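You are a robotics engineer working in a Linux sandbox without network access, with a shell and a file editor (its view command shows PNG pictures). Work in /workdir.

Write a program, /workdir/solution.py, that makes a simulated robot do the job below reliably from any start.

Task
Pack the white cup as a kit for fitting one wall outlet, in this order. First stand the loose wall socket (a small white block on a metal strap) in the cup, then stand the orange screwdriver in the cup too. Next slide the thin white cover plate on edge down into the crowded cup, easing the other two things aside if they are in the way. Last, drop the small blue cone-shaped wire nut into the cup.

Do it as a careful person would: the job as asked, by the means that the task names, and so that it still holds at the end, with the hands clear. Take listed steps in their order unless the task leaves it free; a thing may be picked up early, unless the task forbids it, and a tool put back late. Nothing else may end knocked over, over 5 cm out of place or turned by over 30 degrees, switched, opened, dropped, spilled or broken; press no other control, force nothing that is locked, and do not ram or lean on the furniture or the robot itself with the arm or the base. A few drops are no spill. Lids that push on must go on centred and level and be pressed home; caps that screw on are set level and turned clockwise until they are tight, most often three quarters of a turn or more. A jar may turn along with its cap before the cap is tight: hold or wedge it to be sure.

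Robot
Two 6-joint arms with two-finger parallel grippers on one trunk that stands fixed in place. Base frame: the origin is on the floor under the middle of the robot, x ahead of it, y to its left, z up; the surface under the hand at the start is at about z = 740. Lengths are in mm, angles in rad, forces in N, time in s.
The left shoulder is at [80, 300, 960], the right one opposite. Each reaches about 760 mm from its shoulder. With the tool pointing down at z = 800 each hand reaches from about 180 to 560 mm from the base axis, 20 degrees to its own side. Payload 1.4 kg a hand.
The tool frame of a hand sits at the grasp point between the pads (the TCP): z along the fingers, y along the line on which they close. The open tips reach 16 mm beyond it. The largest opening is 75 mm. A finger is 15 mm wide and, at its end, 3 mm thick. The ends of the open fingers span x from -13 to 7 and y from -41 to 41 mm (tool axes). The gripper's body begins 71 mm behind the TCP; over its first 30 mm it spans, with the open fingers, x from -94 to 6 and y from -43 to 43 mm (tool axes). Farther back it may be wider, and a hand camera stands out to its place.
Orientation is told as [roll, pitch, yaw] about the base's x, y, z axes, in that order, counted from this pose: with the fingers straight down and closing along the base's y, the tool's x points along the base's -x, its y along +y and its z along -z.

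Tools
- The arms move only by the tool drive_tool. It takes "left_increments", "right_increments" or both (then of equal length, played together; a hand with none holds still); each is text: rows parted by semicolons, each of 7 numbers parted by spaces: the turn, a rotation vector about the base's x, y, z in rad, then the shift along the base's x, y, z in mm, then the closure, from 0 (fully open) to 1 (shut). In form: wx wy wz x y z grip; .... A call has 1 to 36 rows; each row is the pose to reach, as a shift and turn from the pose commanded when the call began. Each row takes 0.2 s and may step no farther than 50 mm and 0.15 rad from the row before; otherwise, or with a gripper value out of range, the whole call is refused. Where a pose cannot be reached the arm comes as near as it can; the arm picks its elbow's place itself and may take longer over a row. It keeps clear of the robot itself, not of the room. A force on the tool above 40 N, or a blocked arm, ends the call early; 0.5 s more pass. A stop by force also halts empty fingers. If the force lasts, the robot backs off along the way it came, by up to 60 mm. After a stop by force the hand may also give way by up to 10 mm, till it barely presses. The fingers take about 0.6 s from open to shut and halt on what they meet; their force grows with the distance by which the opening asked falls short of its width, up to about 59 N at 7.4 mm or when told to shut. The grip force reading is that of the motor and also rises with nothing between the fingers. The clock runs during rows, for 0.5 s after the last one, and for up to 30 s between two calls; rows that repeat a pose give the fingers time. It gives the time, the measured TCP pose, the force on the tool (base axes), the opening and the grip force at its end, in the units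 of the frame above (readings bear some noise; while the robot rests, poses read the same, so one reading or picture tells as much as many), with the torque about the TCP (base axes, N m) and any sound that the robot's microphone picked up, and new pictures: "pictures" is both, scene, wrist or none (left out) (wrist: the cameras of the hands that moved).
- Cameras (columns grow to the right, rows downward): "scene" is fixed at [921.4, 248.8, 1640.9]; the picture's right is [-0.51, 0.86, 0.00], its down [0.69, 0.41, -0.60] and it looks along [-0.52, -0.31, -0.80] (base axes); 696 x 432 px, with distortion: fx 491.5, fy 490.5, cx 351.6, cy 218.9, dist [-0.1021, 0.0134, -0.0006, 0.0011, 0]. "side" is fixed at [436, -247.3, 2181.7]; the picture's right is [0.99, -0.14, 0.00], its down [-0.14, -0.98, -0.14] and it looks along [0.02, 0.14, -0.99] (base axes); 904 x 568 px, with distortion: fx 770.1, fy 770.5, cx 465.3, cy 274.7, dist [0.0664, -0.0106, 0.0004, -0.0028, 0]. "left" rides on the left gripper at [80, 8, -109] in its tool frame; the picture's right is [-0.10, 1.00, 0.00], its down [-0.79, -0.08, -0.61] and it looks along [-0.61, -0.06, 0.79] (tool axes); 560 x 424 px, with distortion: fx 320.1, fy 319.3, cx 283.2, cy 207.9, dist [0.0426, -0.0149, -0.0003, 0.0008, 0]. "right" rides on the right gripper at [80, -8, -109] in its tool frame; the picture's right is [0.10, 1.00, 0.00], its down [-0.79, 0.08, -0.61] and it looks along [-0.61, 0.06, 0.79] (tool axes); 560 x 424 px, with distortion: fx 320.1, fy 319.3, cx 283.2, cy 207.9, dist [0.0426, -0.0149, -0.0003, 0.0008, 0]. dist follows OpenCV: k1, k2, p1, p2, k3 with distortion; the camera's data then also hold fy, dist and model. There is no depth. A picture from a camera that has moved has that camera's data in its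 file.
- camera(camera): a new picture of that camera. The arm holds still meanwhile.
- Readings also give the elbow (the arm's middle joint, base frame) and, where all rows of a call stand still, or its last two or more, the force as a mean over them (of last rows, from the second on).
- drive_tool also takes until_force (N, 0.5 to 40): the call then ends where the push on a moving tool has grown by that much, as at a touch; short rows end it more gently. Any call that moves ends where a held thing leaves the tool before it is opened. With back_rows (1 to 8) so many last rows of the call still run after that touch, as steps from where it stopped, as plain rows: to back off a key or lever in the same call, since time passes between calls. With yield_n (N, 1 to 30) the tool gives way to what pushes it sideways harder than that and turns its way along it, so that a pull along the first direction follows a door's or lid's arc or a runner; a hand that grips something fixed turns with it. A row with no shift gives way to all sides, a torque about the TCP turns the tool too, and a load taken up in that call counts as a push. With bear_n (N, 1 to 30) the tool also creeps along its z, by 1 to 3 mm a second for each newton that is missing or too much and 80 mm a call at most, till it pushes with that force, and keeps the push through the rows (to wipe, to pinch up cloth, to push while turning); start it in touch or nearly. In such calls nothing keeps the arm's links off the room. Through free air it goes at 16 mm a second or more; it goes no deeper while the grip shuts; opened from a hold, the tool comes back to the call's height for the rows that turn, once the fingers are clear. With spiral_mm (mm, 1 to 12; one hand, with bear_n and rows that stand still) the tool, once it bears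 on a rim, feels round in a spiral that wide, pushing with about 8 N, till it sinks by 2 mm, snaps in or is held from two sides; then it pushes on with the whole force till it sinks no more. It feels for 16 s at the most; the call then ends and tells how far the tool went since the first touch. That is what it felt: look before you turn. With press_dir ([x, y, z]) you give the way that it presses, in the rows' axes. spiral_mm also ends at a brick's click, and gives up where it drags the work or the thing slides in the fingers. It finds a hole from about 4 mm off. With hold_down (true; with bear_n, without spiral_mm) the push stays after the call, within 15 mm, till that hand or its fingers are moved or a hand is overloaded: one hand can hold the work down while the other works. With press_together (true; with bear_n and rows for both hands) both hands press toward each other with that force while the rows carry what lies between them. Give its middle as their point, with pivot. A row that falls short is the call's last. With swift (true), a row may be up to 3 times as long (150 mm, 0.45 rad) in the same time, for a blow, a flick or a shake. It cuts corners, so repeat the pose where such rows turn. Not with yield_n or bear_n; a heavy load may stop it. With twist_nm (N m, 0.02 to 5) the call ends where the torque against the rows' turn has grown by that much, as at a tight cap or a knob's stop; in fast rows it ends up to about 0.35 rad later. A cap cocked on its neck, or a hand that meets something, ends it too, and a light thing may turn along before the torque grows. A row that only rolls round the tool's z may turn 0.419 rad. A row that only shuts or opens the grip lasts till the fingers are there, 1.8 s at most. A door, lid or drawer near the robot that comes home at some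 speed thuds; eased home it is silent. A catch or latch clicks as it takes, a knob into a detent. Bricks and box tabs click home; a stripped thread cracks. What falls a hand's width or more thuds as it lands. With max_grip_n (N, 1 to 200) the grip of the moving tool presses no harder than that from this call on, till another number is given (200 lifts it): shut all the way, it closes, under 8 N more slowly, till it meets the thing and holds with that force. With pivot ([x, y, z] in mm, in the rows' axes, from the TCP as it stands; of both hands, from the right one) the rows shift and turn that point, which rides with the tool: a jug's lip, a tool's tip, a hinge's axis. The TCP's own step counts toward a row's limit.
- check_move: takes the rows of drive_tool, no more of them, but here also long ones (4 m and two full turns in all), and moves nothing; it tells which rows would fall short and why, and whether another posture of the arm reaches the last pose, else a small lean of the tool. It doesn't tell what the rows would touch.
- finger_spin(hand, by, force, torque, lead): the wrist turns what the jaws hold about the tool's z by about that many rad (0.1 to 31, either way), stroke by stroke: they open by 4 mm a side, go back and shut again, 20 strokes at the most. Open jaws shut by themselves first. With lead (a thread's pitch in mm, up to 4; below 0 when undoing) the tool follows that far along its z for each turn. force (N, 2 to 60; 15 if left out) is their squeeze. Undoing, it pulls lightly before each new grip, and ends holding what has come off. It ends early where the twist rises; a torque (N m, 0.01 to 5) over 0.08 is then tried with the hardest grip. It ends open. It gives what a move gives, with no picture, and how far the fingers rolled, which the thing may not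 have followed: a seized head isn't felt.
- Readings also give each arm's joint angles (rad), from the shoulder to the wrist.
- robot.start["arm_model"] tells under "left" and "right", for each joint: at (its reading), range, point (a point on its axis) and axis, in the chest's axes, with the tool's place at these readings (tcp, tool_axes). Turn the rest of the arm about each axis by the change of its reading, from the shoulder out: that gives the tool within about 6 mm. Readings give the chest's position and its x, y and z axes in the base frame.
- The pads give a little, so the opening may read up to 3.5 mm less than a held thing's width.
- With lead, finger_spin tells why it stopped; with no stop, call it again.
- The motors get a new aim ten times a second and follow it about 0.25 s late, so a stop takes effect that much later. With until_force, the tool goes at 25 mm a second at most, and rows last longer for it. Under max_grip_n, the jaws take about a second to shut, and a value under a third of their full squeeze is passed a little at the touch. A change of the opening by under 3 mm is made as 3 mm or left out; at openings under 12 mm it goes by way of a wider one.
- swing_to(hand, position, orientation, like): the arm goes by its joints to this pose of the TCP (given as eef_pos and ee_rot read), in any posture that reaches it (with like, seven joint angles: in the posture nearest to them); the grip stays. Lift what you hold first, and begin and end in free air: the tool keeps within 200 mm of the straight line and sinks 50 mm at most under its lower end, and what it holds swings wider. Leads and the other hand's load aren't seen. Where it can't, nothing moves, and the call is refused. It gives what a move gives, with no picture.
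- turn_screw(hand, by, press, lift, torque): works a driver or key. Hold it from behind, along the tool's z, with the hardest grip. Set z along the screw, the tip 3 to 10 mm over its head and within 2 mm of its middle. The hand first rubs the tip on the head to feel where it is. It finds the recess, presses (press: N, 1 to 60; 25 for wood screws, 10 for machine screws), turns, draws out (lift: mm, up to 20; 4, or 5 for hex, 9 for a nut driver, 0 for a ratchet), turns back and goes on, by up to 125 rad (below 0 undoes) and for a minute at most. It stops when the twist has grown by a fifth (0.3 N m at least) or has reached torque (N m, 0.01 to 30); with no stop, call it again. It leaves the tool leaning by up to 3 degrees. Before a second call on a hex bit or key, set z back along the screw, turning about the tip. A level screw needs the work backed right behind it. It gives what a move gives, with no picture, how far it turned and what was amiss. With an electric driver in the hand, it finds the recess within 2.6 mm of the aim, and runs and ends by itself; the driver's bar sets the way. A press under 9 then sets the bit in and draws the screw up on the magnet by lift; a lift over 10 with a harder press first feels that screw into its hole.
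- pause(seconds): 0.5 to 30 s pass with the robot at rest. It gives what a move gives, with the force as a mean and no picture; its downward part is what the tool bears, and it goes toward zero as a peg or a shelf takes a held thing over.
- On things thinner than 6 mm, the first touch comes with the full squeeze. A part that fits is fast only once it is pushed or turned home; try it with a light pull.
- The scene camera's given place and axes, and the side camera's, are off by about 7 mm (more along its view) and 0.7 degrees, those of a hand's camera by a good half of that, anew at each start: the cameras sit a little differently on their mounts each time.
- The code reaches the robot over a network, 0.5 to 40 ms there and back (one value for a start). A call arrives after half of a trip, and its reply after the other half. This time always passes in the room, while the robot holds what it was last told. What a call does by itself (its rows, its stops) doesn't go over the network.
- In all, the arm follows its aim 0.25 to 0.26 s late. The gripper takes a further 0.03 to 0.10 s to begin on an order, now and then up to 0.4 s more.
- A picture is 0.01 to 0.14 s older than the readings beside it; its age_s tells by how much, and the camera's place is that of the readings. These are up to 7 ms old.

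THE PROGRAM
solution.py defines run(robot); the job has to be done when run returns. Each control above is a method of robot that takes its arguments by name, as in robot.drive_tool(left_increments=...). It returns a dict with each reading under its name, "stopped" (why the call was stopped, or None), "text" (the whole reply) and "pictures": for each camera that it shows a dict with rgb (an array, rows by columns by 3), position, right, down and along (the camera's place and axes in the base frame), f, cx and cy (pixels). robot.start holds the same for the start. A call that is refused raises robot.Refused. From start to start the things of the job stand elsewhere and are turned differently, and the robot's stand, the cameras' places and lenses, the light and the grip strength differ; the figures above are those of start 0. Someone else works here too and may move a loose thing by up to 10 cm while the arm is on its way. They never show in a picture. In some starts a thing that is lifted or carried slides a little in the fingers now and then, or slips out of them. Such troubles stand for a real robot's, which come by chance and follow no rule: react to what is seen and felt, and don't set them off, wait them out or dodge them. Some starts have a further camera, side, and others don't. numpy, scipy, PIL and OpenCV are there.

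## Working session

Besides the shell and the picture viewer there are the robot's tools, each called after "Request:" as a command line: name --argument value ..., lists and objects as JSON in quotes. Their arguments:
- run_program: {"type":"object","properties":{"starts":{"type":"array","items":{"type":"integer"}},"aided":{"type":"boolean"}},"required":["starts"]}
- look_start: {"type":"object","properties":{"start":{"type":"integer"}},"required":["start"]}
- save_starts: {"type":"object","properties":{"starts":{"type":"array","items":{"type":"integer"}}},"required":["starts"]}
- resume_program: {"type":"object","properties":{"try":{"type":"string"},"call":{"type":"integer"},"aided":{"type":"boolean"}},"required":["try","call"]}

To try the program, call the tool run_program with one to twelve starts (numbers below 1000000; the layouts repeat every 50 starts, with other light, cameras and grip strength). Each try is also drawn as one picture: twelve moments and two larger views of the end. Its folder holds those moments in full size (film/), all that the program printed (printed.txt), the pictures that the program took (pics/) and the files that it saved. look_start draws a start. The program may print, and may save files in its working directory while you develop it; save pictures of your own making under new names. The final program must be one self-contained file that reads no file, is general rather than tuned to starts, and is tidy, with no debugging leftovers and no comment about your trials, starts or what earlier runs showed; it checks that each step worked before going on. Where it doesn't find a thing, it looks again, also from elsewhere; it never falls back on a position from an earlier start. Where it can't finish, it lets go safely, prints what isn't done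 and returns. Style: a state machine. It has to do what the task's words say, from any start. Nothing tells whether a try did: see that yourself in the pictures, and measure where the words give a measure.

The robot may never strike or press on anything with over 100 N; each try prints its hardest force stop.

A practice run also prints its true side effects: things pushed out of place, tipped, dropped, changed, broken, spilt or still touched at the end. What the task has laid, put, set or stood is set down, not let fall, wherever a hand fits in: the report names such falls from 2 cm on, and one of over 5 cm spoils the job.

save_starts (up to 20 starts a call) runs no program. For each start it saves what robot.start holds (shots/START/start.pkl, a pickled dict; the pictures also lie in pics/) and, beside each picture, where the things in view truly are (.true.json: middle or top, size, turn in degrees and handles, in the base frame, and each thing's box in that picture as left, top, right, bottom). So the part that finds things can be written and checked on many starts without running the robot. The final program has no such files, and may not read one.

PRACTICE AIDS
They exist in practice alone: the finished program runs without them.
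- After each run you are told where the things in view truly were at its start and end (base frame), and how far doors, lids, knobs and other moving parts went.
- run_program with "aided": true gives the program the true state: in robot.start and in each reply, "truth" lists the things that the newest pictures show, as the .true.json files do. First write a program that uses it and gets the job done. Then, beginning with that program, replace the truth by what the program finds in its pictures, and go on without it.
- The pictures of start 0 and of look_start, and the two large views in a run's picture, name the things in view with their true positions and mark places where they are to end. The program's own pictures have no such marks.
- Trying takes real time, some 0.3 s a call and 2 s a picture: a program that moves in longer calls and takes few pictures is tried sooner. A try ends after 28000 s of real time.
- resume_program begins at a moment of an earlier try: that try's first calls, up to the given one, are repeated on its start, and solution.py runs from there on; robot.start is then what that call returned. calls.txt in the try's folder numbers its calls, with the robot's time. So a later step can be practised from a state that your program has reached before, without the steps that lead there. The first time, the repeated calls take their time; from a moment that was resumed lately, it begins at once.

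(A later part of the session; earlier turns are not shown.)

```bash
cd /workdir; cat dev/src/01_geometry.py dev/src/02_shapes.py
```

```text
"""Pack a cup with a wall socket, a screwdriver, a cover plate and a wire nut.

Things are found by fitting their outlines to the camera pictures. Each fit also refines a model
of the arm's own errors, so that the hands go where the things truly are. The left hand packs the
cup; the right hand fetches the screwdriver and hands it over. The socket and the screwdriver are
leant against the cup's far wall, the plate goes down across the middle, and the nut drops into
the near half. The job is a state machine (class Job). Lengths are in mm, angles in rad.
"""
import copy
import itertools
import math
import re

import cv2
import numpy as np

TABLE = 740.0
RIM = TABLE + 110.0
FLOOR = TABLE + 4.0
UP = np.array([0.0, 0.0, 1.0])
DEG = math.pi / 180
SIDES = {'left': 1, 'right': -1}


class Trouble(Exception):
    """A step did not work."""
    weight = 1


class Missing(Trouble):
    """A search of the whole bench did not find a thing."""
    weight = 5


# ------------------------------------------------------------------------------------ geometry

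def turn(vector):
    return cv2.Rodrigues(np.array(vector, float))[0]


def turn_vector(rotation):
    return cv2.Rodrigues(np.array(rotation, float))[0].ravel()


def about_x(angle):
    return turn([angle, 0, 0])


def about_y(angle):
    return turn([0, angle, 0])


def about_z(angle):
    return turn([0, 0, angle])


def norm(vector):
    return float(np.linalg.norm(vector))


def heading(angle):
    return np.array([math.cos(angle), math.sin(angle), 0.0])


def bearing(vector):
    return math.atan2(vector[1], vector[0])


def lattice(xs, ys, zs):
    return np.array(list(itertools.product(xs, ys, zs)), float)


def skew(v):
    return np.array([[0, -v[2], v[1]], [v[2], 0, -v[0]], [-v[1], v[0], 0]])


class Pose:
    """A place p and axes R (as columns). A twist is a shift and a turn about p, in outer axes."""

    def __init__(self, p=(0, 0, 0), R=np.eye(3)):
        self.p = np.array(p, float)
        self.R = np.array(R, float)

    def __matmul__(self, other):
        if isinstance(other, Pose):
            return Pose(self.p + self.R @ other.p, self.R @ other.R)
        return np.asarray(other, float) @ self.R.T + self.p

    def __add__(self, shift):
        return Pose(self.p + shift, self.R)

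    def __sub__(self, shift):
        return Pose(self.p - shift, self.R)

    def inverse(self):
        return Pose(-self.p @ self.R, self.R.T)

    def twisted(self, twist):
        return Pose(self.p + twist[:3], turn(twist[3:]) @ self.R)

    def twist_to(self, other):
        return np.r_[other.p - self.p, turn_vector(other.R @ self.R.T)]

    def turned_about(self, point, rotation):
        return Pose(point + rotation @ (self.p - point), rotation @ self.R)


def line(start, end, step, angle):
    """Even steps from one pose to another, none over this length and angle."""
    twist = start.twist_to(end)
    count = max(1, math.ceil(max(norm(twist[:3]) / step, norm(twist[3:]) / angle)))
    return [start.twisted(twist * k / count) for k in range(1, count + 1)]


def carry_twist(origin, point):
    """The matrix that restates a twist about origin as one about point."""
    matrix = np.eye(6)
    matrix[:3, 3:] = -skew(point - origin)
    return matrix


FINGERS_DOWN = np.diag([-1.0, 1.0, -1.0])


def tool_axes(yaw, pitch=0.0):
    """Fingers that close level, pitched from straight down toward the heading yaw."""
    return about_z(yaw) @ about_y(-pitch) @ FINGERS_DOWN


# ---------------------------------------------------------------------------------- kinematics

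JOINT_RANGE = np.array([[-2.583, 3.019], [-1.536, 2.059], [0.035, 3.054],
                        [-1.536, 1.536], [0.035, 3.107], [-2.059, 2.059]])
UPPER_ARM = 264.0
FOREARM = math.hypot(245, 60)
FOREARM_BEND = math.atan2(60, 245)
SQUARE_POSTURE = np.array([0, 0, math.pi / 2, 0, math.pi / 2, 0])
SQUARE_AXES = np.array([[0.0, 0, 1], [0, 1, 0], [-1, 0, 0]])


def shoulder(side):
    return np.array([60.0, 300.0 * SIDES[side], 919.0])


def outward(side, point):
    """The heading from an arm's first joint to a point."""
    return bearing(point - shoulder(side))


def forward(side, joints):
    """The tool's pose at these joint angles, with each joint's place and axis."""
    s = SIDES[side]
    points = np.array([[60, 0, 919], [80, 0, 960], [80, 0, 1224], [325, 0, 1284], [399, 0, 1284],
                       [434.3, 0, 1284], [565.3, 0, 1240]]) + [0, 300 * s, 0]
    axes = np.array([[0, 0, -s], [0, 1, 0], [0, 1, 0], [0, 1, 0], [0, 0, -s], [-s, 0, 0]], float)
    tool = SQUARE_AXES
    for i, change in enumerate(joints - SQUARE_POSTURE):
        rotation = turn(axes[i] * change)
        points[i + 1:] = (points[i + 1:] - points[i]) @ rotation.T + points[i]
        axes[i + 1:] = axes[i + 1:] @ rotation.T
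        tool = rotation @ tool
    return Pose(points[6], tool), points[:6], axes


def inverse(side, pose):
    """Joint angles for a pose, and their least distance from a limit (below 0: out of reach)."""
    s = SIDES[side]
    wrist = pose @ [-44, 0, -166.3] - shoulder(side)
    azimuth = bearing(wrist)
    local = about_z(-azimuth) @ pose.R
    pitch = math.atan2(-local[2, 2], local[0, 2])
    yaw = math.asin(max(-1.0, min(1.0, local[1, 2])))
    out = math.hypot(wrist[0], wrist[1]) - 20 - 74 * math.cos(pitch)
    up = wrist[2] - 41 + 74 * math.sin(pitch)
    cosine = (out * out + up * up - UPPER_ARM ** 2 - FOREARM ** 2) / (2 * UPPER_ARM * FOREARM)
    elbow = math.acos(max(-1.0, min(1.0, cosine)))
    lift = math.atan2(up, out) + math.atan2(FOREARM * math.sin(elbow),
                                            UPPER_ARM + FOREARM * math.cos(elbow))
    bend = math.remainder(pitch + lift - elbow - FOREARM_BEND, 2 * math.pi)
    rest = (about_y(pitch) @ about_z(yaw) @ SQUARE_AXES).T @ local
    joints = np.array([-s * azimuth, math.pi / 2 - lift, elbow + FOREARM_BEND, bend,
                       math.pi / 2 - s * yaw, -s * bearing(rest[:, 0])])
    if abs(cosine) > 1:
        return joints, 1 - abs(cosine)
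    return joints, min(elbow / 2, (joints - JOINT_RANGE[:, 0]).min(),
                       (JOINT_RANGE[:, 1] - joints).min())


def jacobian(tool, points, axes):
    return np.vstack([np.cross(axes, tool.p - points).T, axes.T])


def droop(tool, points, axes):
    """How far each joint gives under the arm's weight, up to a common factor."""
    weights = [((points[1] + points[2]) / 2, 1.2), ((points[2] + points[3]) / 2, 1.0),
               (points[4], 0.45), (points[5], 0.35), (tool @ [-20, 0, -70], 0.7)]
    torques = [sum(np.cross(at - points[j], -UP * mass) for at, mass in weights[j - 1:]) @ axes[j]
               for j in range(1, 6)]
    return np.r_[0, torques] * [0, 1, 1, 4, 4, 4] * 0.00981 * DEG


# -------------------------------------------------------------------------------------- shapes
# An outline is an array of rows: point (3), tangent (3), sign, plane. The sign tells whether the
# picture's plane is higher to the left of the tangent (1) or to its right (-1), or how likely so.
# A long thing's x runs along it, toward the end that goes down into the cup.

LIGHT, WARMTH, GREEN = range(3)


def stroke(start, end, count, sign, plane=LIGHT):
    start, end = np.array(start, float), np.array(end, float)
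    points = start + np.outer((np.arange(count) + 0.5) / count, end - start)
    tangent = (end - start) / norm(end - start)
    return np.c_[points, np.tile([*tangent, sign, plane], (count, 1))]


def arc(centre, radius, start, end, count, sign, plane=LIGHT):
    angles = start + (end - start) * (np.arange(count) + 0.5) / count
    cos, sin, zero = np.cos(angles), np.sin(angles), np.zeros(count)
    return np.c_[np.c_[cos, sin, zero] * radius + centre, -sin, cos, zero, zero + sign, zero + plane]


def placed(outline, pose):
    return np.c_[pose @ outline[:, :3], outline[:, 3:6] @ pose.R.T, outline[:, 6:]]


def rounded_box(centre, length, width, radius, sign, spacing):
    parts = []
    for k in range(4):
        a, b = (length / 2, width / 2) if k % 2 == 0 else (width / 2, length / 2)
        side = stroke([a, radius - b, 0], [a, b - radius, 0],
                      max(2, round(2 * (b - radius) / spacing)), sign)
        corner = arc([a - radius, b - radius, 0], radius, 0, math.pi / 2,
                     int(1.5 * radius / spacing), sign)
        parts.append(placed(np.vstack([side, corner]), Pose(centre, about_z(k * math.pi / 2))))
    return np.vstack(parts)


def flanks(low, high, eye, count, sign, plane=LIGHT):
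    """Both flanks of a cone about z, given as (z, radius) at its ends, as the eye sees them."""
    parts = []
    for s in (1, -1):
        angle = bearing(eye) + s * math.acos(min(1.0, low[1] / norm(eye[:2])))
        ends = [heading(angle) * radius + UP * z for z, radius in (low, high)]
        parts.append(stroke(*ends[::s], count, sign, plane))
    return np.vstack(parts)


def collar(z, radius, eye, count, sign, plane=LIGHT):
    """The part of a circle about z that faces the eye; its left is toward +z."""
    return arc(UP * z, radius, bearing(eye) - 1.0, bearing(eye) + 1.0, count, sign, plane)


def dome(z, radius, eye, start, end, count):
    """A part of the edge of an orange ball on z; angles count from the side toward -z."""
    sight = (eye - UP * z) / norm(eye - UP * z)
    across = np.cross(UP, sight) / norm(np.cross(UP, sight))
    return placed(arc([0, 0, 0], radius, start, end, count, 1, WARMTH),
                  Pose(UP * z, np.c_[np.cross(across, sight), across, sight]))


Z_ALONG_X = Pose(R=about_y(math.pi / 2))
PLATE_EDGES = np.vstack([rounded_box([0, 0, 0.7], 114, 70, 3, 1, 5.5)]
                        + [rounded_box([x, 0, 1.5], 27, 32, 10, -1, 5) for x in (-19.5, 19.5)])
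SOCKET_FACES = np.vstack([rounded_box([x, 0, 11.3], 27.7, 32.6, 3, 1, 3.5) for x in (-19.3, 19.3)])
SOCKET_STRAP = np.vstack([stroke([38 * s, y, 7.2], [51 * s, y, 7.2], 3, 0)
                          for s in (1, -1) for y in (9, -9)]
                         + [stroke([x, -8, 7.2], [x, 8, 7.2], 4, 0) for x in (52, -52)])
CUP_RIM = np.vstack([arc([0, 0, 0], 41.0, 0, 2 * math.pi, 40, -0.6),
                     arc([0, 0, 0], 49.0, 0, 2 * math.pi, 40, 0.4)])
MOUTH = CUP_RIM[:40, :3] + UP * (RIM - FLOOR)


def plate_outline(eye):
    return PLATE_EDGES


def socket_outline(eye):
    return np.vstack([SOCKET_FACES, SOCKET_STRAP])


def cup_outline(eye):
    return np.vstack([CUP_RIM, flanks((-104, 39.8), (-20, 43.6), eye, 12, 0),
                      collar(-5.7, 49.0, eye, 12, 0), collar(-110, 39.0, eye, 8, 0)])


def driver_outline(eye):
    eye = Z_ALONG_X.inverse() @ eye
    return placed(np.vstack([
        dome(-86.5, 15.8, eye, -0.7, 0.7, 5), flanks((-94, 15.2), (-87, 16.4), eye, 2, 1, WARMTH),
        collar(-86, 16.3, eye, 6, -1, WARMTH), flanks((-83, 16.4), (-52, 16.4), eye, 8, -1),
        flanks((-50, 16.3), (-25, 13.4), eye, 7, -1), collar(-22, 13.0, eye, 6, 1, WARMTH),
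        flanks((-18, 12.4), (-5, 13.3), eye, 4, 1, WARMTH), dome(-7, 13.5, eye, 1.75, 2.45, 3),
        dome(-7, 13.5, eye, -2.45, -1.75, 3), flanks((12, 2.8), (85, 2.8), eye, 6, 0),
        flanks((90, 2.8), (99, 2.6), eye, 3, -1)]), Z_ALONG_X)


def finger_outline(opening):
    parts = []
    for s in (1, -1):
        tip, knee, root, inner_tip, inner_root = np.array(
            [[7.5, 1.6, 12.5], [7.8, 6.1, -14], [8, 23, -56], [-4.2, -0.7, 12], [-46, 0.5, -35]]
        ) * [1, s, 1] + [0, s * opening / 2, 0]
        parts += [stroke(tip, knee, 8, s), stroke(knee, root, 14, s),
                  stroke(inner_tip, inner_root, 14, -s)]
    return np.vstack(parts)


def gripper_hulls(opening):
    """Convex parts that together cover what a hand's camera sees of its own gripper."""
    finger = np.array([[8, 1.6, 14], [8, 6, -14], [8, 25, -56], [8, 25, -70], [-60, 0, -50],
                       [-4, -0.6, 13], [7, -0.2, 14]])
    rail = np.array([[x, y, z] for x, z in ((8, -62), (-50, -56), (8, -100)) for y in (-60, 60)])
    return [rail] + [finger * [1, s, 1] + [0, s * opening / 2, 0] for s in (1, -1)]


class Shape:
    """What is known of a thing: its outline, how it rests, and how much room it takes."""

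    def __init__(self, outline, height, half, proof, pattern=None, repeat=None):
        self.outline = outline      # as seen from a point in the thing's own axes
        self.height = height        # of its origin when it rests on the table
        self.half = np.array(half)  # half its length and width, and its top over the table
        self.proof = proof          # the least score of a sighting that is believed
        self.pattern = pattern      # the level part of the outline, to search by
        self.repeat = repeat        # the turn after which it looks the same


SHAPES = {
    'cup': Shape(cup_outline, RIM, (49, 49, 110), 0.45, CUP_RIM, 1e-3),
    'socket': Shape(socket_outline, TABLE + 12.3, (52, 19, 25), 0.58, SOCKET_FACES, math.pi),
    'plate': Shape(plate_outline, TABLE + 3, (57, 35, 6), 0.56, PLATE_EDGES, math.pi),
    'screwdriver': Shape(driver_outline, TABLE + 15, (102, 17, 32), 0.55, repeat=2 * math.pi),
    'nut': Shape(None, TABLE + 11, (12, 12, 25), 0.4),
}

# The cup's axes: x away from the left shoulder, z up from its floor.
FOOT = {'socket': [52, 0, 7.2], 'screwdriver': [102, 0, 0], 'plate': [57, 0, 0], 'nut': [0, 0, 0]}
STANDING = np.array([[0.0, 0, -1], [0, -1, 0], [-1, 0, 0]])


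def stood(name, foot, lean=(0, 0)):
    """A thing with its foot on a place in the cup, leaning toward x and y by so many degrees."""
    axes = turn(np.array([-lean[1], lean[0], 0]) * DEG) @ STANDING
    return Pose(foot, axes) @ Pose(FOOT[name]).inverse()


def stances(name):
    """The ways in which a thing may have come to rest in the cup."""
    if name == 'socket':
        yaws = range(-30, 31, 10)
        poses = [stood(name, (17 - 1.3 * lean, 0, 0), (lean, 0)) for lean in range(2, 43, 5)]
    elif name == 'screwdriver':
        yaws = range(0, 360, 8)
        poses = [stood(name, (28 - 2.05 * lean, 0, 0), (lean, 0)) for lean in (12, 20, 28)]
    else:
        yaws = range(-40, 41, 8)
        poses = [stood(name, (-4, 0, 0), (lean, 0)) for lean in range(-8, 11, 2)]
    return [Pose(R=about_z(yaw * DEG)) @ pose for yaw in yaws for pose in poses]


class Clutter:
    """A thing to keep off: its colour, the corners of what has that colour, and its bulk."""

    def __init__(self, colour, corners, yaws, bulk):
        self.colour, self.corners, self.yaws = colour, corners, yaws
        self.bulk = bulk            # parts, as half length, half width, border and height


CLUTTER = {
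    'laser level': Clutter('green', np.vstack([lattice((-51, 51), (-29, 29), (12,)),
                                               lattice((-45, 45), (-24, 24), (93,))]),
                           np.arange(0, 180, 45) * DEG,
                           [(47, 24, 6, 96), (30, 30, 9, 60), (54, 29, 6, 14), (8, 0, 14, 108)]),
    'tape': Clutter('red', np.vstack([arc(UP * z, 50, 0, 2 * math.pi, 16, 0)[:, :3]
                                      for z in (0, 30)]), (0,), [(0, 0, 51, 31)]),
}
```

```bash
cd /workdir; cat dev/src/03_vision.py dev/src/04_bench.py
```

```text
# -------------------------------------------------------------------------------------- vision

BENCH = np.array([[200.0, -520.0], [800.0, 700.0]])
CELL = 2.0
FAINT_SLOPE = 0.012
FAINT_NEAR = 0.04       # seen from close by, mere shading is as steep as this
SIZE_DOUBT = 0.006


def sample(image, pixels):
    pixels = np.atleast_2d(pixels).astype(np.float32)
    flat = pixels.reshape(-1, pixels.shape[-2], 2)
    values = cv2.remap(image, flat[..., 0], flat[..., 1], cv2.INTER_LINEAR)
    return values.reshape(pixels.shape[:-1] + image.shape[2:])


def slopes(plane):
    return np.dstack([cv2.Sobel(plane, cv2.CV_32F, 1, 0), cv2.Sobel(plane, cv2.CV_32F, 0, 1)]) / 8


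def directions(slope, faint=FAINT_SLOPE):
    return slope / (np.hypot(slope[..., :1], slope[..., 1:]) + np.float32(faint))


def camera_pose(picture):
    u, _, v = np.linalg.svd(np.array([picture['right'], picture['down'], picture['along']]).T)
    return Pose(picture['position'], u @ v)


class Camera:
    """A camera's lens and pose, and the part of its picture that nothing known hides."""

    def __init__(self, picture, pose):
        self.pose = pose
        self.focal = np.array([picture['f'], picture.get('fy', picture['f'])])
        self.middle = np.array([picture['cx'], picture['cy']])
        self.lens = np.array(picture.get('dist', np.zeros(5)), float)
        self.clear = np.zeros(picture['rgb'].shape[:2], np.float32)
        self.clear[3:-3, 3:-3] = 1

    def project(self, points):
        local = (points - self.pose.p) @ self.pose.R
        depth = np.maximum(local[..., 2], 1.0)
        x, y = np.clip(local[..., 0] / depth, -1.3, 1.3), np.clip(local[..., 1] / depth, -1.3, 1.3)
        k1, k2, p1, p2 = self.lens[:4]
        rr = x * x + y * y
        scale = 1 + k1 * rr + k2 * rr * rr
        return np.stack([x * scale + 2 * p1 * x * y + p2 * (rr + 2 * x * x),
                         y * scale + 2 * p2 * x * y + p1 * (rr + 2 * y * y)],
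                        -1) * self.focal + self.middle

    def ray(self, pixel):
        flat = cv2.undistortPoints(((np.array(pixel, float) - self.middle) / self.focal)
                                   .reshape(1, 1, 2), np.eye(3), self.lens).ravel()
        return self.pose.R @ [*flat, 1]

    def on_level(self, pixel, height):
        ray = self.ray(pixel)
        return self.pose.p + ray * (height - self.pose.p[2]) / min(ray[2], -1e-3)

    def shows(self, points):
        return sample(self.clear, self.project(np.atleast_2d(points))) > 0.9

    def cover(self, points, border=1):
        """The part of the picture that these points' hull takes up."""
        mask, hull = np.zeros_like(self.clear), cv2.convexHull(self.project(points).astype(np.int32))
        return cv2.polylines(cv2.fillConvexPoly(mask, hull, 1), [hull], True, 1, border)

    def blind(self, points):
        """Leave out the part of the picture that lies behind these points' hull."""
        self.clear *= 1 - self.cover(points, 7)


class View(Camera):
    """A picture, as planes of lightness and colour with their slopes."""

    def __init__(self, picture, pose, faint=FAINT_SLOPE):
        super().__init__(picture, pose)
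        self.faint = faint
        logs = np.log(cv2.GaussianBlur(picture['rgb'].astype(np.float32), (0, 0), 0.9) + 12)
        red, green, blue = logs.transpose(2, 0, 1)
        self.planes = np.dstack([logs.mean(2), red - blue, green - (red + blue) / 2])
        self.planes -= np.median(self.planes, axis=(0, 1))
        self.slopes = np.dstack([slopes(self.planes[..., LIGHT]),
                                 slopes(cv2.GaussianBlur(self.planes[..., WARMTH], (0, 0), 0.8))])
        self.fields = {}

    def edges(self, outline):
        """Where an outline falls in the picture, and the normals to its left."""
        pixels = self.project(outline[:, :3])
        along = self.project(outline[:, :3] + outline[:, 3:6]) - pixels
        along /= np.linalg.norm(along, axis=1, keepdims=True) + 1e-9
        return pixels, np.c_[along[:, 1], -along[:, 0]]

    def agreement(self, outline, pixels, normals, field=None):
        """The picture's slope across an outline, with the sign that the outline expects."""
        slope = sample(self.slopes if field is None else field, pixels)
        slope = np.where(outline[:, 7:8] == LIGHT, slope[..., :2], slope[..., 2:])
        across = slope[..., 0] * normals[:, 0] + slope[..., 1] * normals[:, 1]
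        along = slope[..., 0] * normals[:, 1] - slope[..., 1] * normals[:, 0]
        sign = outline[:, 6]
        return sign * across + (1 - np.abs(sign)) * (np.abs(across) - np.abs(along))

    def field(self, blur):
        """The slopes, each scaled to nearly unit length unless it is faint."""
        if blur not in self.fields:
            slope = cv2.GaussianBlur(self.slopes, (0, 0), blur) if blur else self.slopes
            faint = self.faint / (1 + blur)
            both = np.dstack([directions(slope[..., :2], faint),
                              directions(slope[..., 2:], 2 * faint)])
            self.fields[blur] = both * self.clear[..., None]
        return self.fields[blur]


class Sighting:
    """A fitted pose, the covariance of its twist, and how well the picture bears it out."""

    def __init__(self, pose, covariance, score, share):
        self.pose, self.covariance, self.score, self.share = pose, covariance, score, share


def outline_at(view, outline, pose):
    return placed(outline(pose.inverse() @ view.pose.p), pose)


def best_match(view, outline, poses, shifts, blur=1.3, play=math.inf):
    """Of some poses, each tried with all these shifts, the one that fits best.

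    Shifts longer than the play count as less likely.
    """
    scores = []
    for pose in poses:
        rows = outline_at(view, outline, pose)
        pixels = view.project(rows[:, :3] + shifts[:, None])
        agreement = view.agreement(rows, pixels, view.edges(rows)[1], view.field(blur))
        scores.append(agreement @ (0.7 + 0.3 * np.abs(rows[:, 6])) - ((shifts / play) ** 2).sum(1))
    which, where = np.unravel_index(np.argmax(scores), np.shape(scores))
    return poses[which] + shifts[where]


def slide(view, outline, poses, across, along):
    """Of some poses, shifted across and along the line of sight, the one that fits best."""
    sight = poses[0].p - view.pose.p
    steps = max(2, min(10, round(across * view.focal[0] / norm(sight) / 2)))
    axes = [view.pose.R[:, 0] * across, view.pose.R[:, 1] * across, sight / norm(sight) * along]
    grid = np.linspace(-1, 1, 2 * steps + 1)
    return best_match(view, outline, poses, lattice(grid, grid, np.linspace(-1, 1, 7)) @ axes)


def swivel(view, outline, pose, reach):
    """Turn a pose about the camera, by up to so many pixels, to where it fits best."""
    rows = outline_at(view, outline, pose)
    pixels, normals = view.edges(rows)
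    shifts = np.array(list(itertools.product(range(-reach, reach + 1, 2), repeat=2)))
    scores = view.agreement(rows, pixels + shifts[:, None], normals, view.field(2)).sum(1)
    a, b = (view.ray(view.project(pose.p) + shift) for shift in (0, shifts[scores.argmax()]))
    return pose.turned_about(view.pose.p, turn(np.cross(a, b) / norm(a) / norm(b)))


def fit(view, outline, guess, spread, reaches=(5, 4, 3, 2.5, 2, 2)):
    """Draw a pose onto the picture's edges; spread is how far (mm, degrees) it may be off."""
    pose, prior = guess, np.diag((np.array(spread) * [1, 1, 1, DEG, DEG, DEG]) ** -2.0)
    for reach in reaches:
        rows = outline_at(view, outline, pose)
        pixels, normals = view.edges(rows)
        offsets = np.arange(-reach, reach + 0.1, 0.25)
        line = pixels + offsets[:, None, None] * normals
        sideways = normals[:, ::-1] * [1.5, -1.5]
        strength = sum(view.agreement(rows, line + k * sideways, normals) for k in (-1, 0, 1)) / 3
        peaks = np.zeros_like(strength)
        peaks[1:-1] = strength[1:-1] * ((strength[1:-1] >= strength[2:])
                                        & (strength[1:-1] >= strength[:-2]))
        best = (peaks * np.exp(-0.5 * (offsets / reach) ** 2)[:, None]).argmax(0)
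        trust = np.clip(peaks[best, np.arange(len(rows))] / 0.02, 0, 1) * view.shows(rows[:, :3])
        trust *= (0.7 + 0.3 * np.abs(rows[:, 6])) * np.where(rows[:, 7] == LIGHT, 1, 0.7)
        pull = np.stack([((view.project(rows[:, :3] + axis * 0.1) - pixels) * normals).sum(1) * 10
                         for axis in np.eye(3)], 1)
        design = np.c_[pull, np.cross(rows[:, :3] - pose.p, pull)]
        step = np.zeros(6)
        for soft in (reach, reach / 2, 0.7, 0.7):
            weights = trust ** 2 / (1 + ((offsets[best] - design @ step) / soft) ** 2) / 0.7 ** 2
            information = design.T * weights @ design + prior
            step = np.linalg.solve(information, design.T @ (weights * offsets[best])
                                   - prior @ guess.twist_to(pose))
        pose = pose.twisted(step)
    rows = outline_at(view, outline, pose)
    shown = view.shows(rows[:, :3])
    score = view.agreement(rows, *view.edges(rows), view.field(0)).sum() / max(shown.sum(), 20)
    covariance = np.linalg.inv(information)
    covariance[:3, :3] += np.outer(pose.p - view.pose.p, pose.p - view.pose.p) * SIZE_DOUBT ** 2
    return Sighting(pose, covariance, score, shown.mean())


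def bench_grid(window, height):
    xs, ys = (np.arange(window[0][k], window[1][k], CELL) for k in (0, 1))
    return np.dstack([*np.meshgrid(xs, ys), np.full((len(ys), len(xs)), height)])


def pattern_guesses(view, shape, window, count):
    """Resting poses at which a level pattern best matches the picture, seen from above."""
    height = shape.height + shape.pattern[:, 2].mean()
    margin = shape.half[0] + 10
    grid = bench_grid(window + [[-margin], [margin]], height)
    pixels = view.project(grid)
    clear = cv2.erode(sample(view.clear, pixels), np.ones((3, 3)))
    fineness = view.focal[0] * CELL / max(view.pose.p[2] - height, 60.0)
    light = cv2.GaussianBlur(view.planes[..., LIGHT], (0, 0), max(0.3, fineness / 2))
    field = directions(slopes(cv2.GaussianBlur(sample(light, pixels), (0, 0), 0.7)))
    field = cv2.GaussianBlur(field * clear[..., None], (0, 0), 0.9)
    half = int(margin / CELL)
    best, best_yaw = np.full(clear.shape, -1.0), np.zeros(clear.shape)
    for yaw in np.arange(0, shape.repeat, 7.5 * DEG):
        rows = placed(shape.pattern, Pose(R=about_z(yaw)))
        kernel = np.zeros((2 * half + 1, 2 * half + 1, 2), np.float32)
        cells = np.round(rows[:, :2] / CELL).astype(int) + half
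        np.add.at(kernel, (cells[:, 1], cells[:, 0]), np.c_[-rows[:, 4], rows[:, 3]] * rows[:, 6:7])
        score = sum(cv2.filter2D(field[..., k], -1, kernel[..., k]) for k in (0, 1)) / len(rows)
        best_yaw[score > best] = yaw
        best = np.maximum(best, score)
    best[~inside(grid, window)] = -1
    guesses = []
    for _ in range(count):
        row, column = np.unravel_index(best.argmax(), best.shape)
        guesses.append(Pose([*grid[row, column, :2], shape.height], about_z(best_yaw[row, column])))
        best[max(0, row - 5):row + 6, max(0, column - 5):column + 6] = -1
    return guesses


def inside(points, window):
    return ((points[..., :2] >= window[0]) & (points[..., :2] <= window[1])).all(-1)


COLOURS = {
    'orange': lambda warmth, green: (warmth > 0.5) & (green > -0.2) & (green < 0.04),
    'blue': lambda warmth, green: (warmth < -0.27) & (green < 0.04),
    'red': lambda warmth, green: (warmth > 0.45) & (green < -0.24),
    'green': lambda warmth, green: green > 0.3,
}


def blobs(view, colour, height, window=BENCH):
    """Patches of a colour, each as its place at this height, its area in mm2 and its pixels."""
    mask = COLOURS[colour](view.planes[..., WARMTH], view.planes[..., GREEN]) & (view.clear > 0)
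    mask = cv2.morphologyEx(mask.astype(np.uint8), cv2.MORPH_CLOSE, np.ones((3, 3)))
    count, labels, stats, middles = cv2.connectedComponentsWithStats(mask)
    found = []
    for k in range(1, count):
        place = view.on_level(middles[k], height)
        if stats[k, 4] >= 6 and inside(place, window):
            scale = (place - view.pose.p) @ view.pose.R[:, 2] / view.focal[0]
            found.append((place, stats[k, 4] * scale ** 2, np.argwhere(labels == k)[:, ::-1]))
    return found


def driver_guesses(view, shape, window):
    """Poses that put the screwdriver's neck on an orange patch and its grip on a dark bar."""
    bar = np.array([[[x, y, 0] for x in range(-68, -20, 6)] for y in (0, 26, -26)], float)
    ranked = []
    for neck, area, _ in blobs(view, 'orange', shape.height + 2, window):
        if 60 < area < 1300:
            poses = [Pose([*neck[:2], shape.height], about_z(yaw))
                     for yaw in np.arange(0, 360, 3) * DEG]
            pixels = view.project(np.array([pose @ bar for pose in poses]))
            light, clear = sample(view.planes, pixels)[..., LIGHT], sample(view.clear, pixels)
            contrast = (light[:, 1:] - light[:, :1]) * clear[:, 1:] * clear[:, :1]
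            darkness = np.tanh(2 * contrast).mean((1, 2))
            darkness = sum(np.roll(darkness, k) for k in range(-2, 3))
            for _ in range(2):
                k = darkness.argmax()
                ranked.append((darkness[k], poses[k] @ Pose([8, 0, 0])))
                darkness[np.arange(k - 10, k + 11) % len(poses)] = -9
    return [pose for dark, pose in sorted(ranked, key=lambda item: -item[0])[:5] if dark > 0.5]


def nut_sightings(view, shape, window):
    sightings = []
    for place, area, pixels in blobs(view, 'blue', shape.height, window):
        scale = (place - view.pose.p) @ view.pose.R[:, 2] / view.focal[0]
        extent = 4 * math.sqrt(np.linalg.eigvalsh(np.cov(pixels.T))[1]) * scale
        if 70 < area < 650 and extent < 45:
            score = 0.9 - 0.4 * abs(math.log(area / 280))
            covariance = np.diag([scale + 1] * 3 + [1] * 3) ** 2
            covariance[:3, :3] += np.outer(place - view.pose.p, place - view.pose.p)
            sightings.append(Sighting(Pose(place), covariance, score, 1.0))
    return sightings


def home_in(view, shape, guess, across):
    """Fit a resting thing to the picture from a rough guess."""
    along = min(25, max(across, 0.08 * norm(guess.p - view.pose.p)))
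    yaws = (0,) if shape.repeat < DEG else (-8, -4, 0, 4, 8)
    guess = slide(view, shape.outline, [Pose(guess.p, about_z(a * DEG) @ guess.R) for a in yaws],
                  across, along)
    guess = slide(view, shape.outline, [guess], 4, along / 3)
    level = fit(view, shape.outline, guess, (10, 10, 5, 1.5, 1.5, 6), (5, 4, 3))
    return fit(view, shape.outline, level.pose, (15, 15, 15, 5, 5, 5), (3, 2, 2))


def find(view, name, window=BENCH, expected=None):
    """Sightings of a thing at rest on the table within a window, the best first."""
    shape = SHAPES[name]
    if name == 'nut':
        sightings = nut_sightings(view, shape, window)
    else:
        guesses = (driver_guesses(view, shape, window) if shape.pattern is None
                   else pattern_guesses(view, shape, window, 4))
        sightings = [home_in(view, shape, guess, 8) for guess in guesses]
        if expected:
            sightings += [home_in(view, shape, expected, 18),
                          home_in(view, shape, swivel(view, shape.outline, expected, 56), 6)]
    return sorted((s for s in sightings if s.share > 0.45), key=lambda s: -s.score)


def aloft(name):
    """A thing's outline for when it may be seen against any background."""
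    def outline(eye):
        rows = SHAPES[name].outline(eye).copy()
        rows[rows[:, 7] == LIGHT, 6] *= 0.3
        return rows
    return outline


def find_in_fingers(view, name, guess, aside):
    """Fit a thing that the fingers are coming to, in the tool's axes."""
    poses = [guess.turned_about(guess @ [(guess.inverse().p)[0], 0, 0],
                                about_y(tip * DEG) @ about_z(swing * DEG))
             for tip in range(-28, 29, 4) for swing in (0, -4, 4)]
    steps = np.arange(-16, 17, 2)
    shifts = lattice(steps, steps[abs(steps) <= aside], steps)
    return fit(view, aloft(name), best_match(view, aloft(name), poses, shifts, 2, 10),
               (4, 2, 4, 2, 6, 2))


def find_held(view, name, tool, held):
    """Fit a thing in a hand that is seen from the side: where it was gripped, unless it has slid."""
    sightings = []
    for swing, slip in ((6, 8), (39, 22)):
        poses = [tool @ held.turned_about(np.zeros(3), about_y(tip * DEG))
                 for tip in range(-swing, swing + 1, 3)]
        steps = np.arange(-slip, slip + 1, 2)
        guess = best_match(view, aloft(name), poses, lattice(steps, (0,), steps), play=12)
        sightings.append(fit(view, aloft(name), guess, (4, 1.5, 4, 1, 2.5, 1.5), (3, 2, 2)))
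    gripped, slid = sightings
    return slid if slid.score > gripped.score + 0.06 else gripped


def find_in_cup(view, name):
    """Fit a thing that stands in the cup, in the cup's axes."""
    near = bearing(view.pose.p)
    view.clear *= 1 - view.cover(np.vstack([arc(UP * z, 49, near - 1.6, near + 1.6, 12, 0)[:, :3]
                                            for z in (0, RIM - FLOOR)])) * (1 - view.cover(MOUTH))
    steps = (-4, -2, 0, 2, 4)
    guess = best_match(view, aloft(name), stances(name), lattice(steps, steps, (0,)))
    return fit(view, aloft(name), guess, (3, 3, 2, 3, 3, 3), (3, 2, 2))


def fit_silhouette(view, pixels, corners, start, yaws):
    """The pose on the table at which a convex body best covers a patch of pixels."""
    patch = np.zeros(view.clear.shape, np.uint8)
    cv2.fillConvexPoly(patch, cv2.convexHull(pixels.astype(np.int32)), 1)
    patch, clear = patch[::2, ::2], view.clear[::2, ::2] > 0

    def pose(state):
        return Pose([state[0], state[1], TABLE], about_z(state[2]))

    def misfit(state):
        cover = np.zeros(patch.shape, np.uint8)
        hull = cv2.convexHull((view.project(pose(state) @ corners) * 4).astype(np.int32))
        cv2.fillConvexPoly(cover, hull, 1, shift=3)
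        return ((cover != patch) & clear).sum() / patch.sum()

    def descend(state):
        for step in (16, 16, 8, 8, 8, 4, 4, 4, 2, 2, 1):
            moves = np.vstack([np.zeros(3), np.eye(3), -np.eye(3)]) * [step, step, step * DEG]
            state = min(state + moves, key=misfit)
        return state

    best = min((descend(np.r_[start[:2], yaw]) for yaw in yaws), key=misfit)
    return pose(best), misfit(best)


def find_clutter(view, name):
    """Where a thing stands that the hands must keep off, if the picture shows it well."""
    kind = CLUTTER[name]
    patches = [blob for blob in blobs(view, kind.colour, TABLE + kind.corners[:, 2].mean(),
                                      BENCH - [[0, 0], [120, 0]]) if blob[1] > 1200]
    if patches:
        place, _, pixels = max(patches, key=lambda blob: blob[1])
        pose, misfit = fit_silhouette(view, pixels, kind.corners, place, kind.yaws)
        if misfit < 0.6 and view.shows(pose @ kind.corners).mean() > 0.55:
            return Sighting(pose, None, 1 - misfit, 1.0)
    return None


# ------------------------------------------------------------------------- what is known so far

# An arm's errors: six joint offsets, a shift of the whole arm, and how much it droops.
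ERROR_MEAN = np.r_[np.zeros(6), 2.0, 0.0, 3.5, 0.06]
ERROR_SPREAD = np.r_[np.array([0.6, 0.7, 0.6, 2.6, 1.8, 2.3]) * DEG, 3.0, 3.0, 3.0, 0.05]
LOOK_NOISE = np.diag([0.9, 0.9, 0.9, 0.3 * DEG, 0.3 * DEG, 0.3 * DEG]) ** 2
HOME_LEVERS = {side: jacobian(*forward(side, inverse(side, Pose([395, 300 * s, 885],
                                                                FINGERS_DOWN))[0]))[:3]
               for side, s in SIDES.items()}


class Bench:
    """A Kalman filter over both arms' errors and the places (x, y, yaw) of the resting things."""

    def __init__(self):
        self.slots = {side: np.arange(10) + 10 * k for k, side in enumerate(SIDES)}
        self.slots.update({name: np.arange(3) + 20 + 3 * k for k, name in enumerate(SHAPES)})
        self.state = np.r_[ERROR_MEAN, ERROR_MEAN, np.zeros(3 * len(SHAPES))]
        self.covariance = np.diag(np.r_[ERROR_SPREAD, ERROR_SPREAD, np.ones(3 * len(SHAPES))] ** 2)
        self.known = set()
        self.clutter = {}

    def errors(self, side, joints):
        """What the joints' readings lack, and the shift of the whole arm."""
        error = self.state[self.slots[side]]
        return (error[:6] + error[9] * droop(*forward(side, joints)),
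                error[6:9] - HOME_LEVERS[side] @ error[:6])

    def true_pose(self, side, read):
        joints = inverse(side, read)[0]
        offsets, shift = self.errors(side, joints)
        return forward(side, joints + offsets)[0] + shift

    def joints_for(self, side, pose):
        """The joint readings that put the tool truly at a pose, and their margin of reach."""
        offsets, shift = self.errors(side, inverse(side, pose)[0])
        joints, margin = inverse(side, pose - shift)
        joints = joints - offsets
        return joints, min(margin + 0.03, (joints - JOINT_RANGE[:, 0]).min(),
                           (JOINT_RANGE[:, 1] - joints).min()) if margin > 0 else margin

    def pose(self, name):
        x, y, yaw = self.state[self.slots[name]]
        return Pose([x, y, SHAPES[name].height], about_z(yaw))

    def put(self, name, pose, spread=20.0):
        """Take it that a thing lies about here, whatever was known of it."""
        slot = self.slots[name]
        self.state[slot] = *pose.p[:2], bearing(pose.R[:, 0])
        self.covariance[slot, :] = self.covariance[:, slot] = 0
        self.covariance[slot, slot] = np.array([spread, spread, spread / 50]) ** 2
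        self.known.add(name)

    def loosen(self, name, spread):
        """Allow that a thing may have been nudged."""
        slot = self.slots[name][:2]
        self.covariance[slot, slot] += spread ** 2

    def observe(self, name, sighting, side, read):
        """Take in a hand camera's sighting. Tells whether it suits a thing at rest on the table."""
        before = self.state.copy(), self.covariance.copy(), set(self.known)
        if name in self.known and self.update(name, sighting, side, read, 30):
            return True
        self.put(name, sighting.pose, 40.0)
        if self.update(name, sighting, side, read, 45):
            return True
        self.state, self.covariance, self.known = before
        return False

    def update(self, name, sighting, side, read, gate):
        slot, seen = self.slots[name], sighting.pose
        yaw = self.state[slot[2]]
        if SHAPES[name].repeat:
            period = SHAPES[name].repeat
            self.state[slot[2]] += period * round((bearing(seen.R[:, 0]) - yaw) / period)
        tool, points, axes = forward(side, inverse(side, read)[0])
        levers = jacobian(tool, points, axes)
        effect = np.c_[levers, np.eye(6, 3), levers @ droop(tool, points, axes)]
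        effect[:3, :6] -= HOME_LEVERS[side]
        carry = carry_twist(tool.p, seen.p)
        design = np.zeros((6, len(self.state)))
        design[:, self.slots[side]] = -carry @ effect
        design[[0, 1, 5], slot] = 1
        surprise = self.pose(name).twist_to(seen)
        noise = 2 * sighting.covariance + carry @ LOOK_NOISE @ carry.T
        expected = design @ self.covariance @ design.T + noise
        misfit = surprise @ np.linalg.solve(expected, surprise)
        if misfit > gate:
            return False
        expected += noise * max(0.0, misfit / 10 - 1)
        gain = self.covariance @ design.T @ np.linalg.inv(expected)
        self.state += gain @ surprise
        self.covariance -= gain @ design @ self.covariance
        self.covariance = (self.covariance + self.covariance.T) / 2
        return True
```

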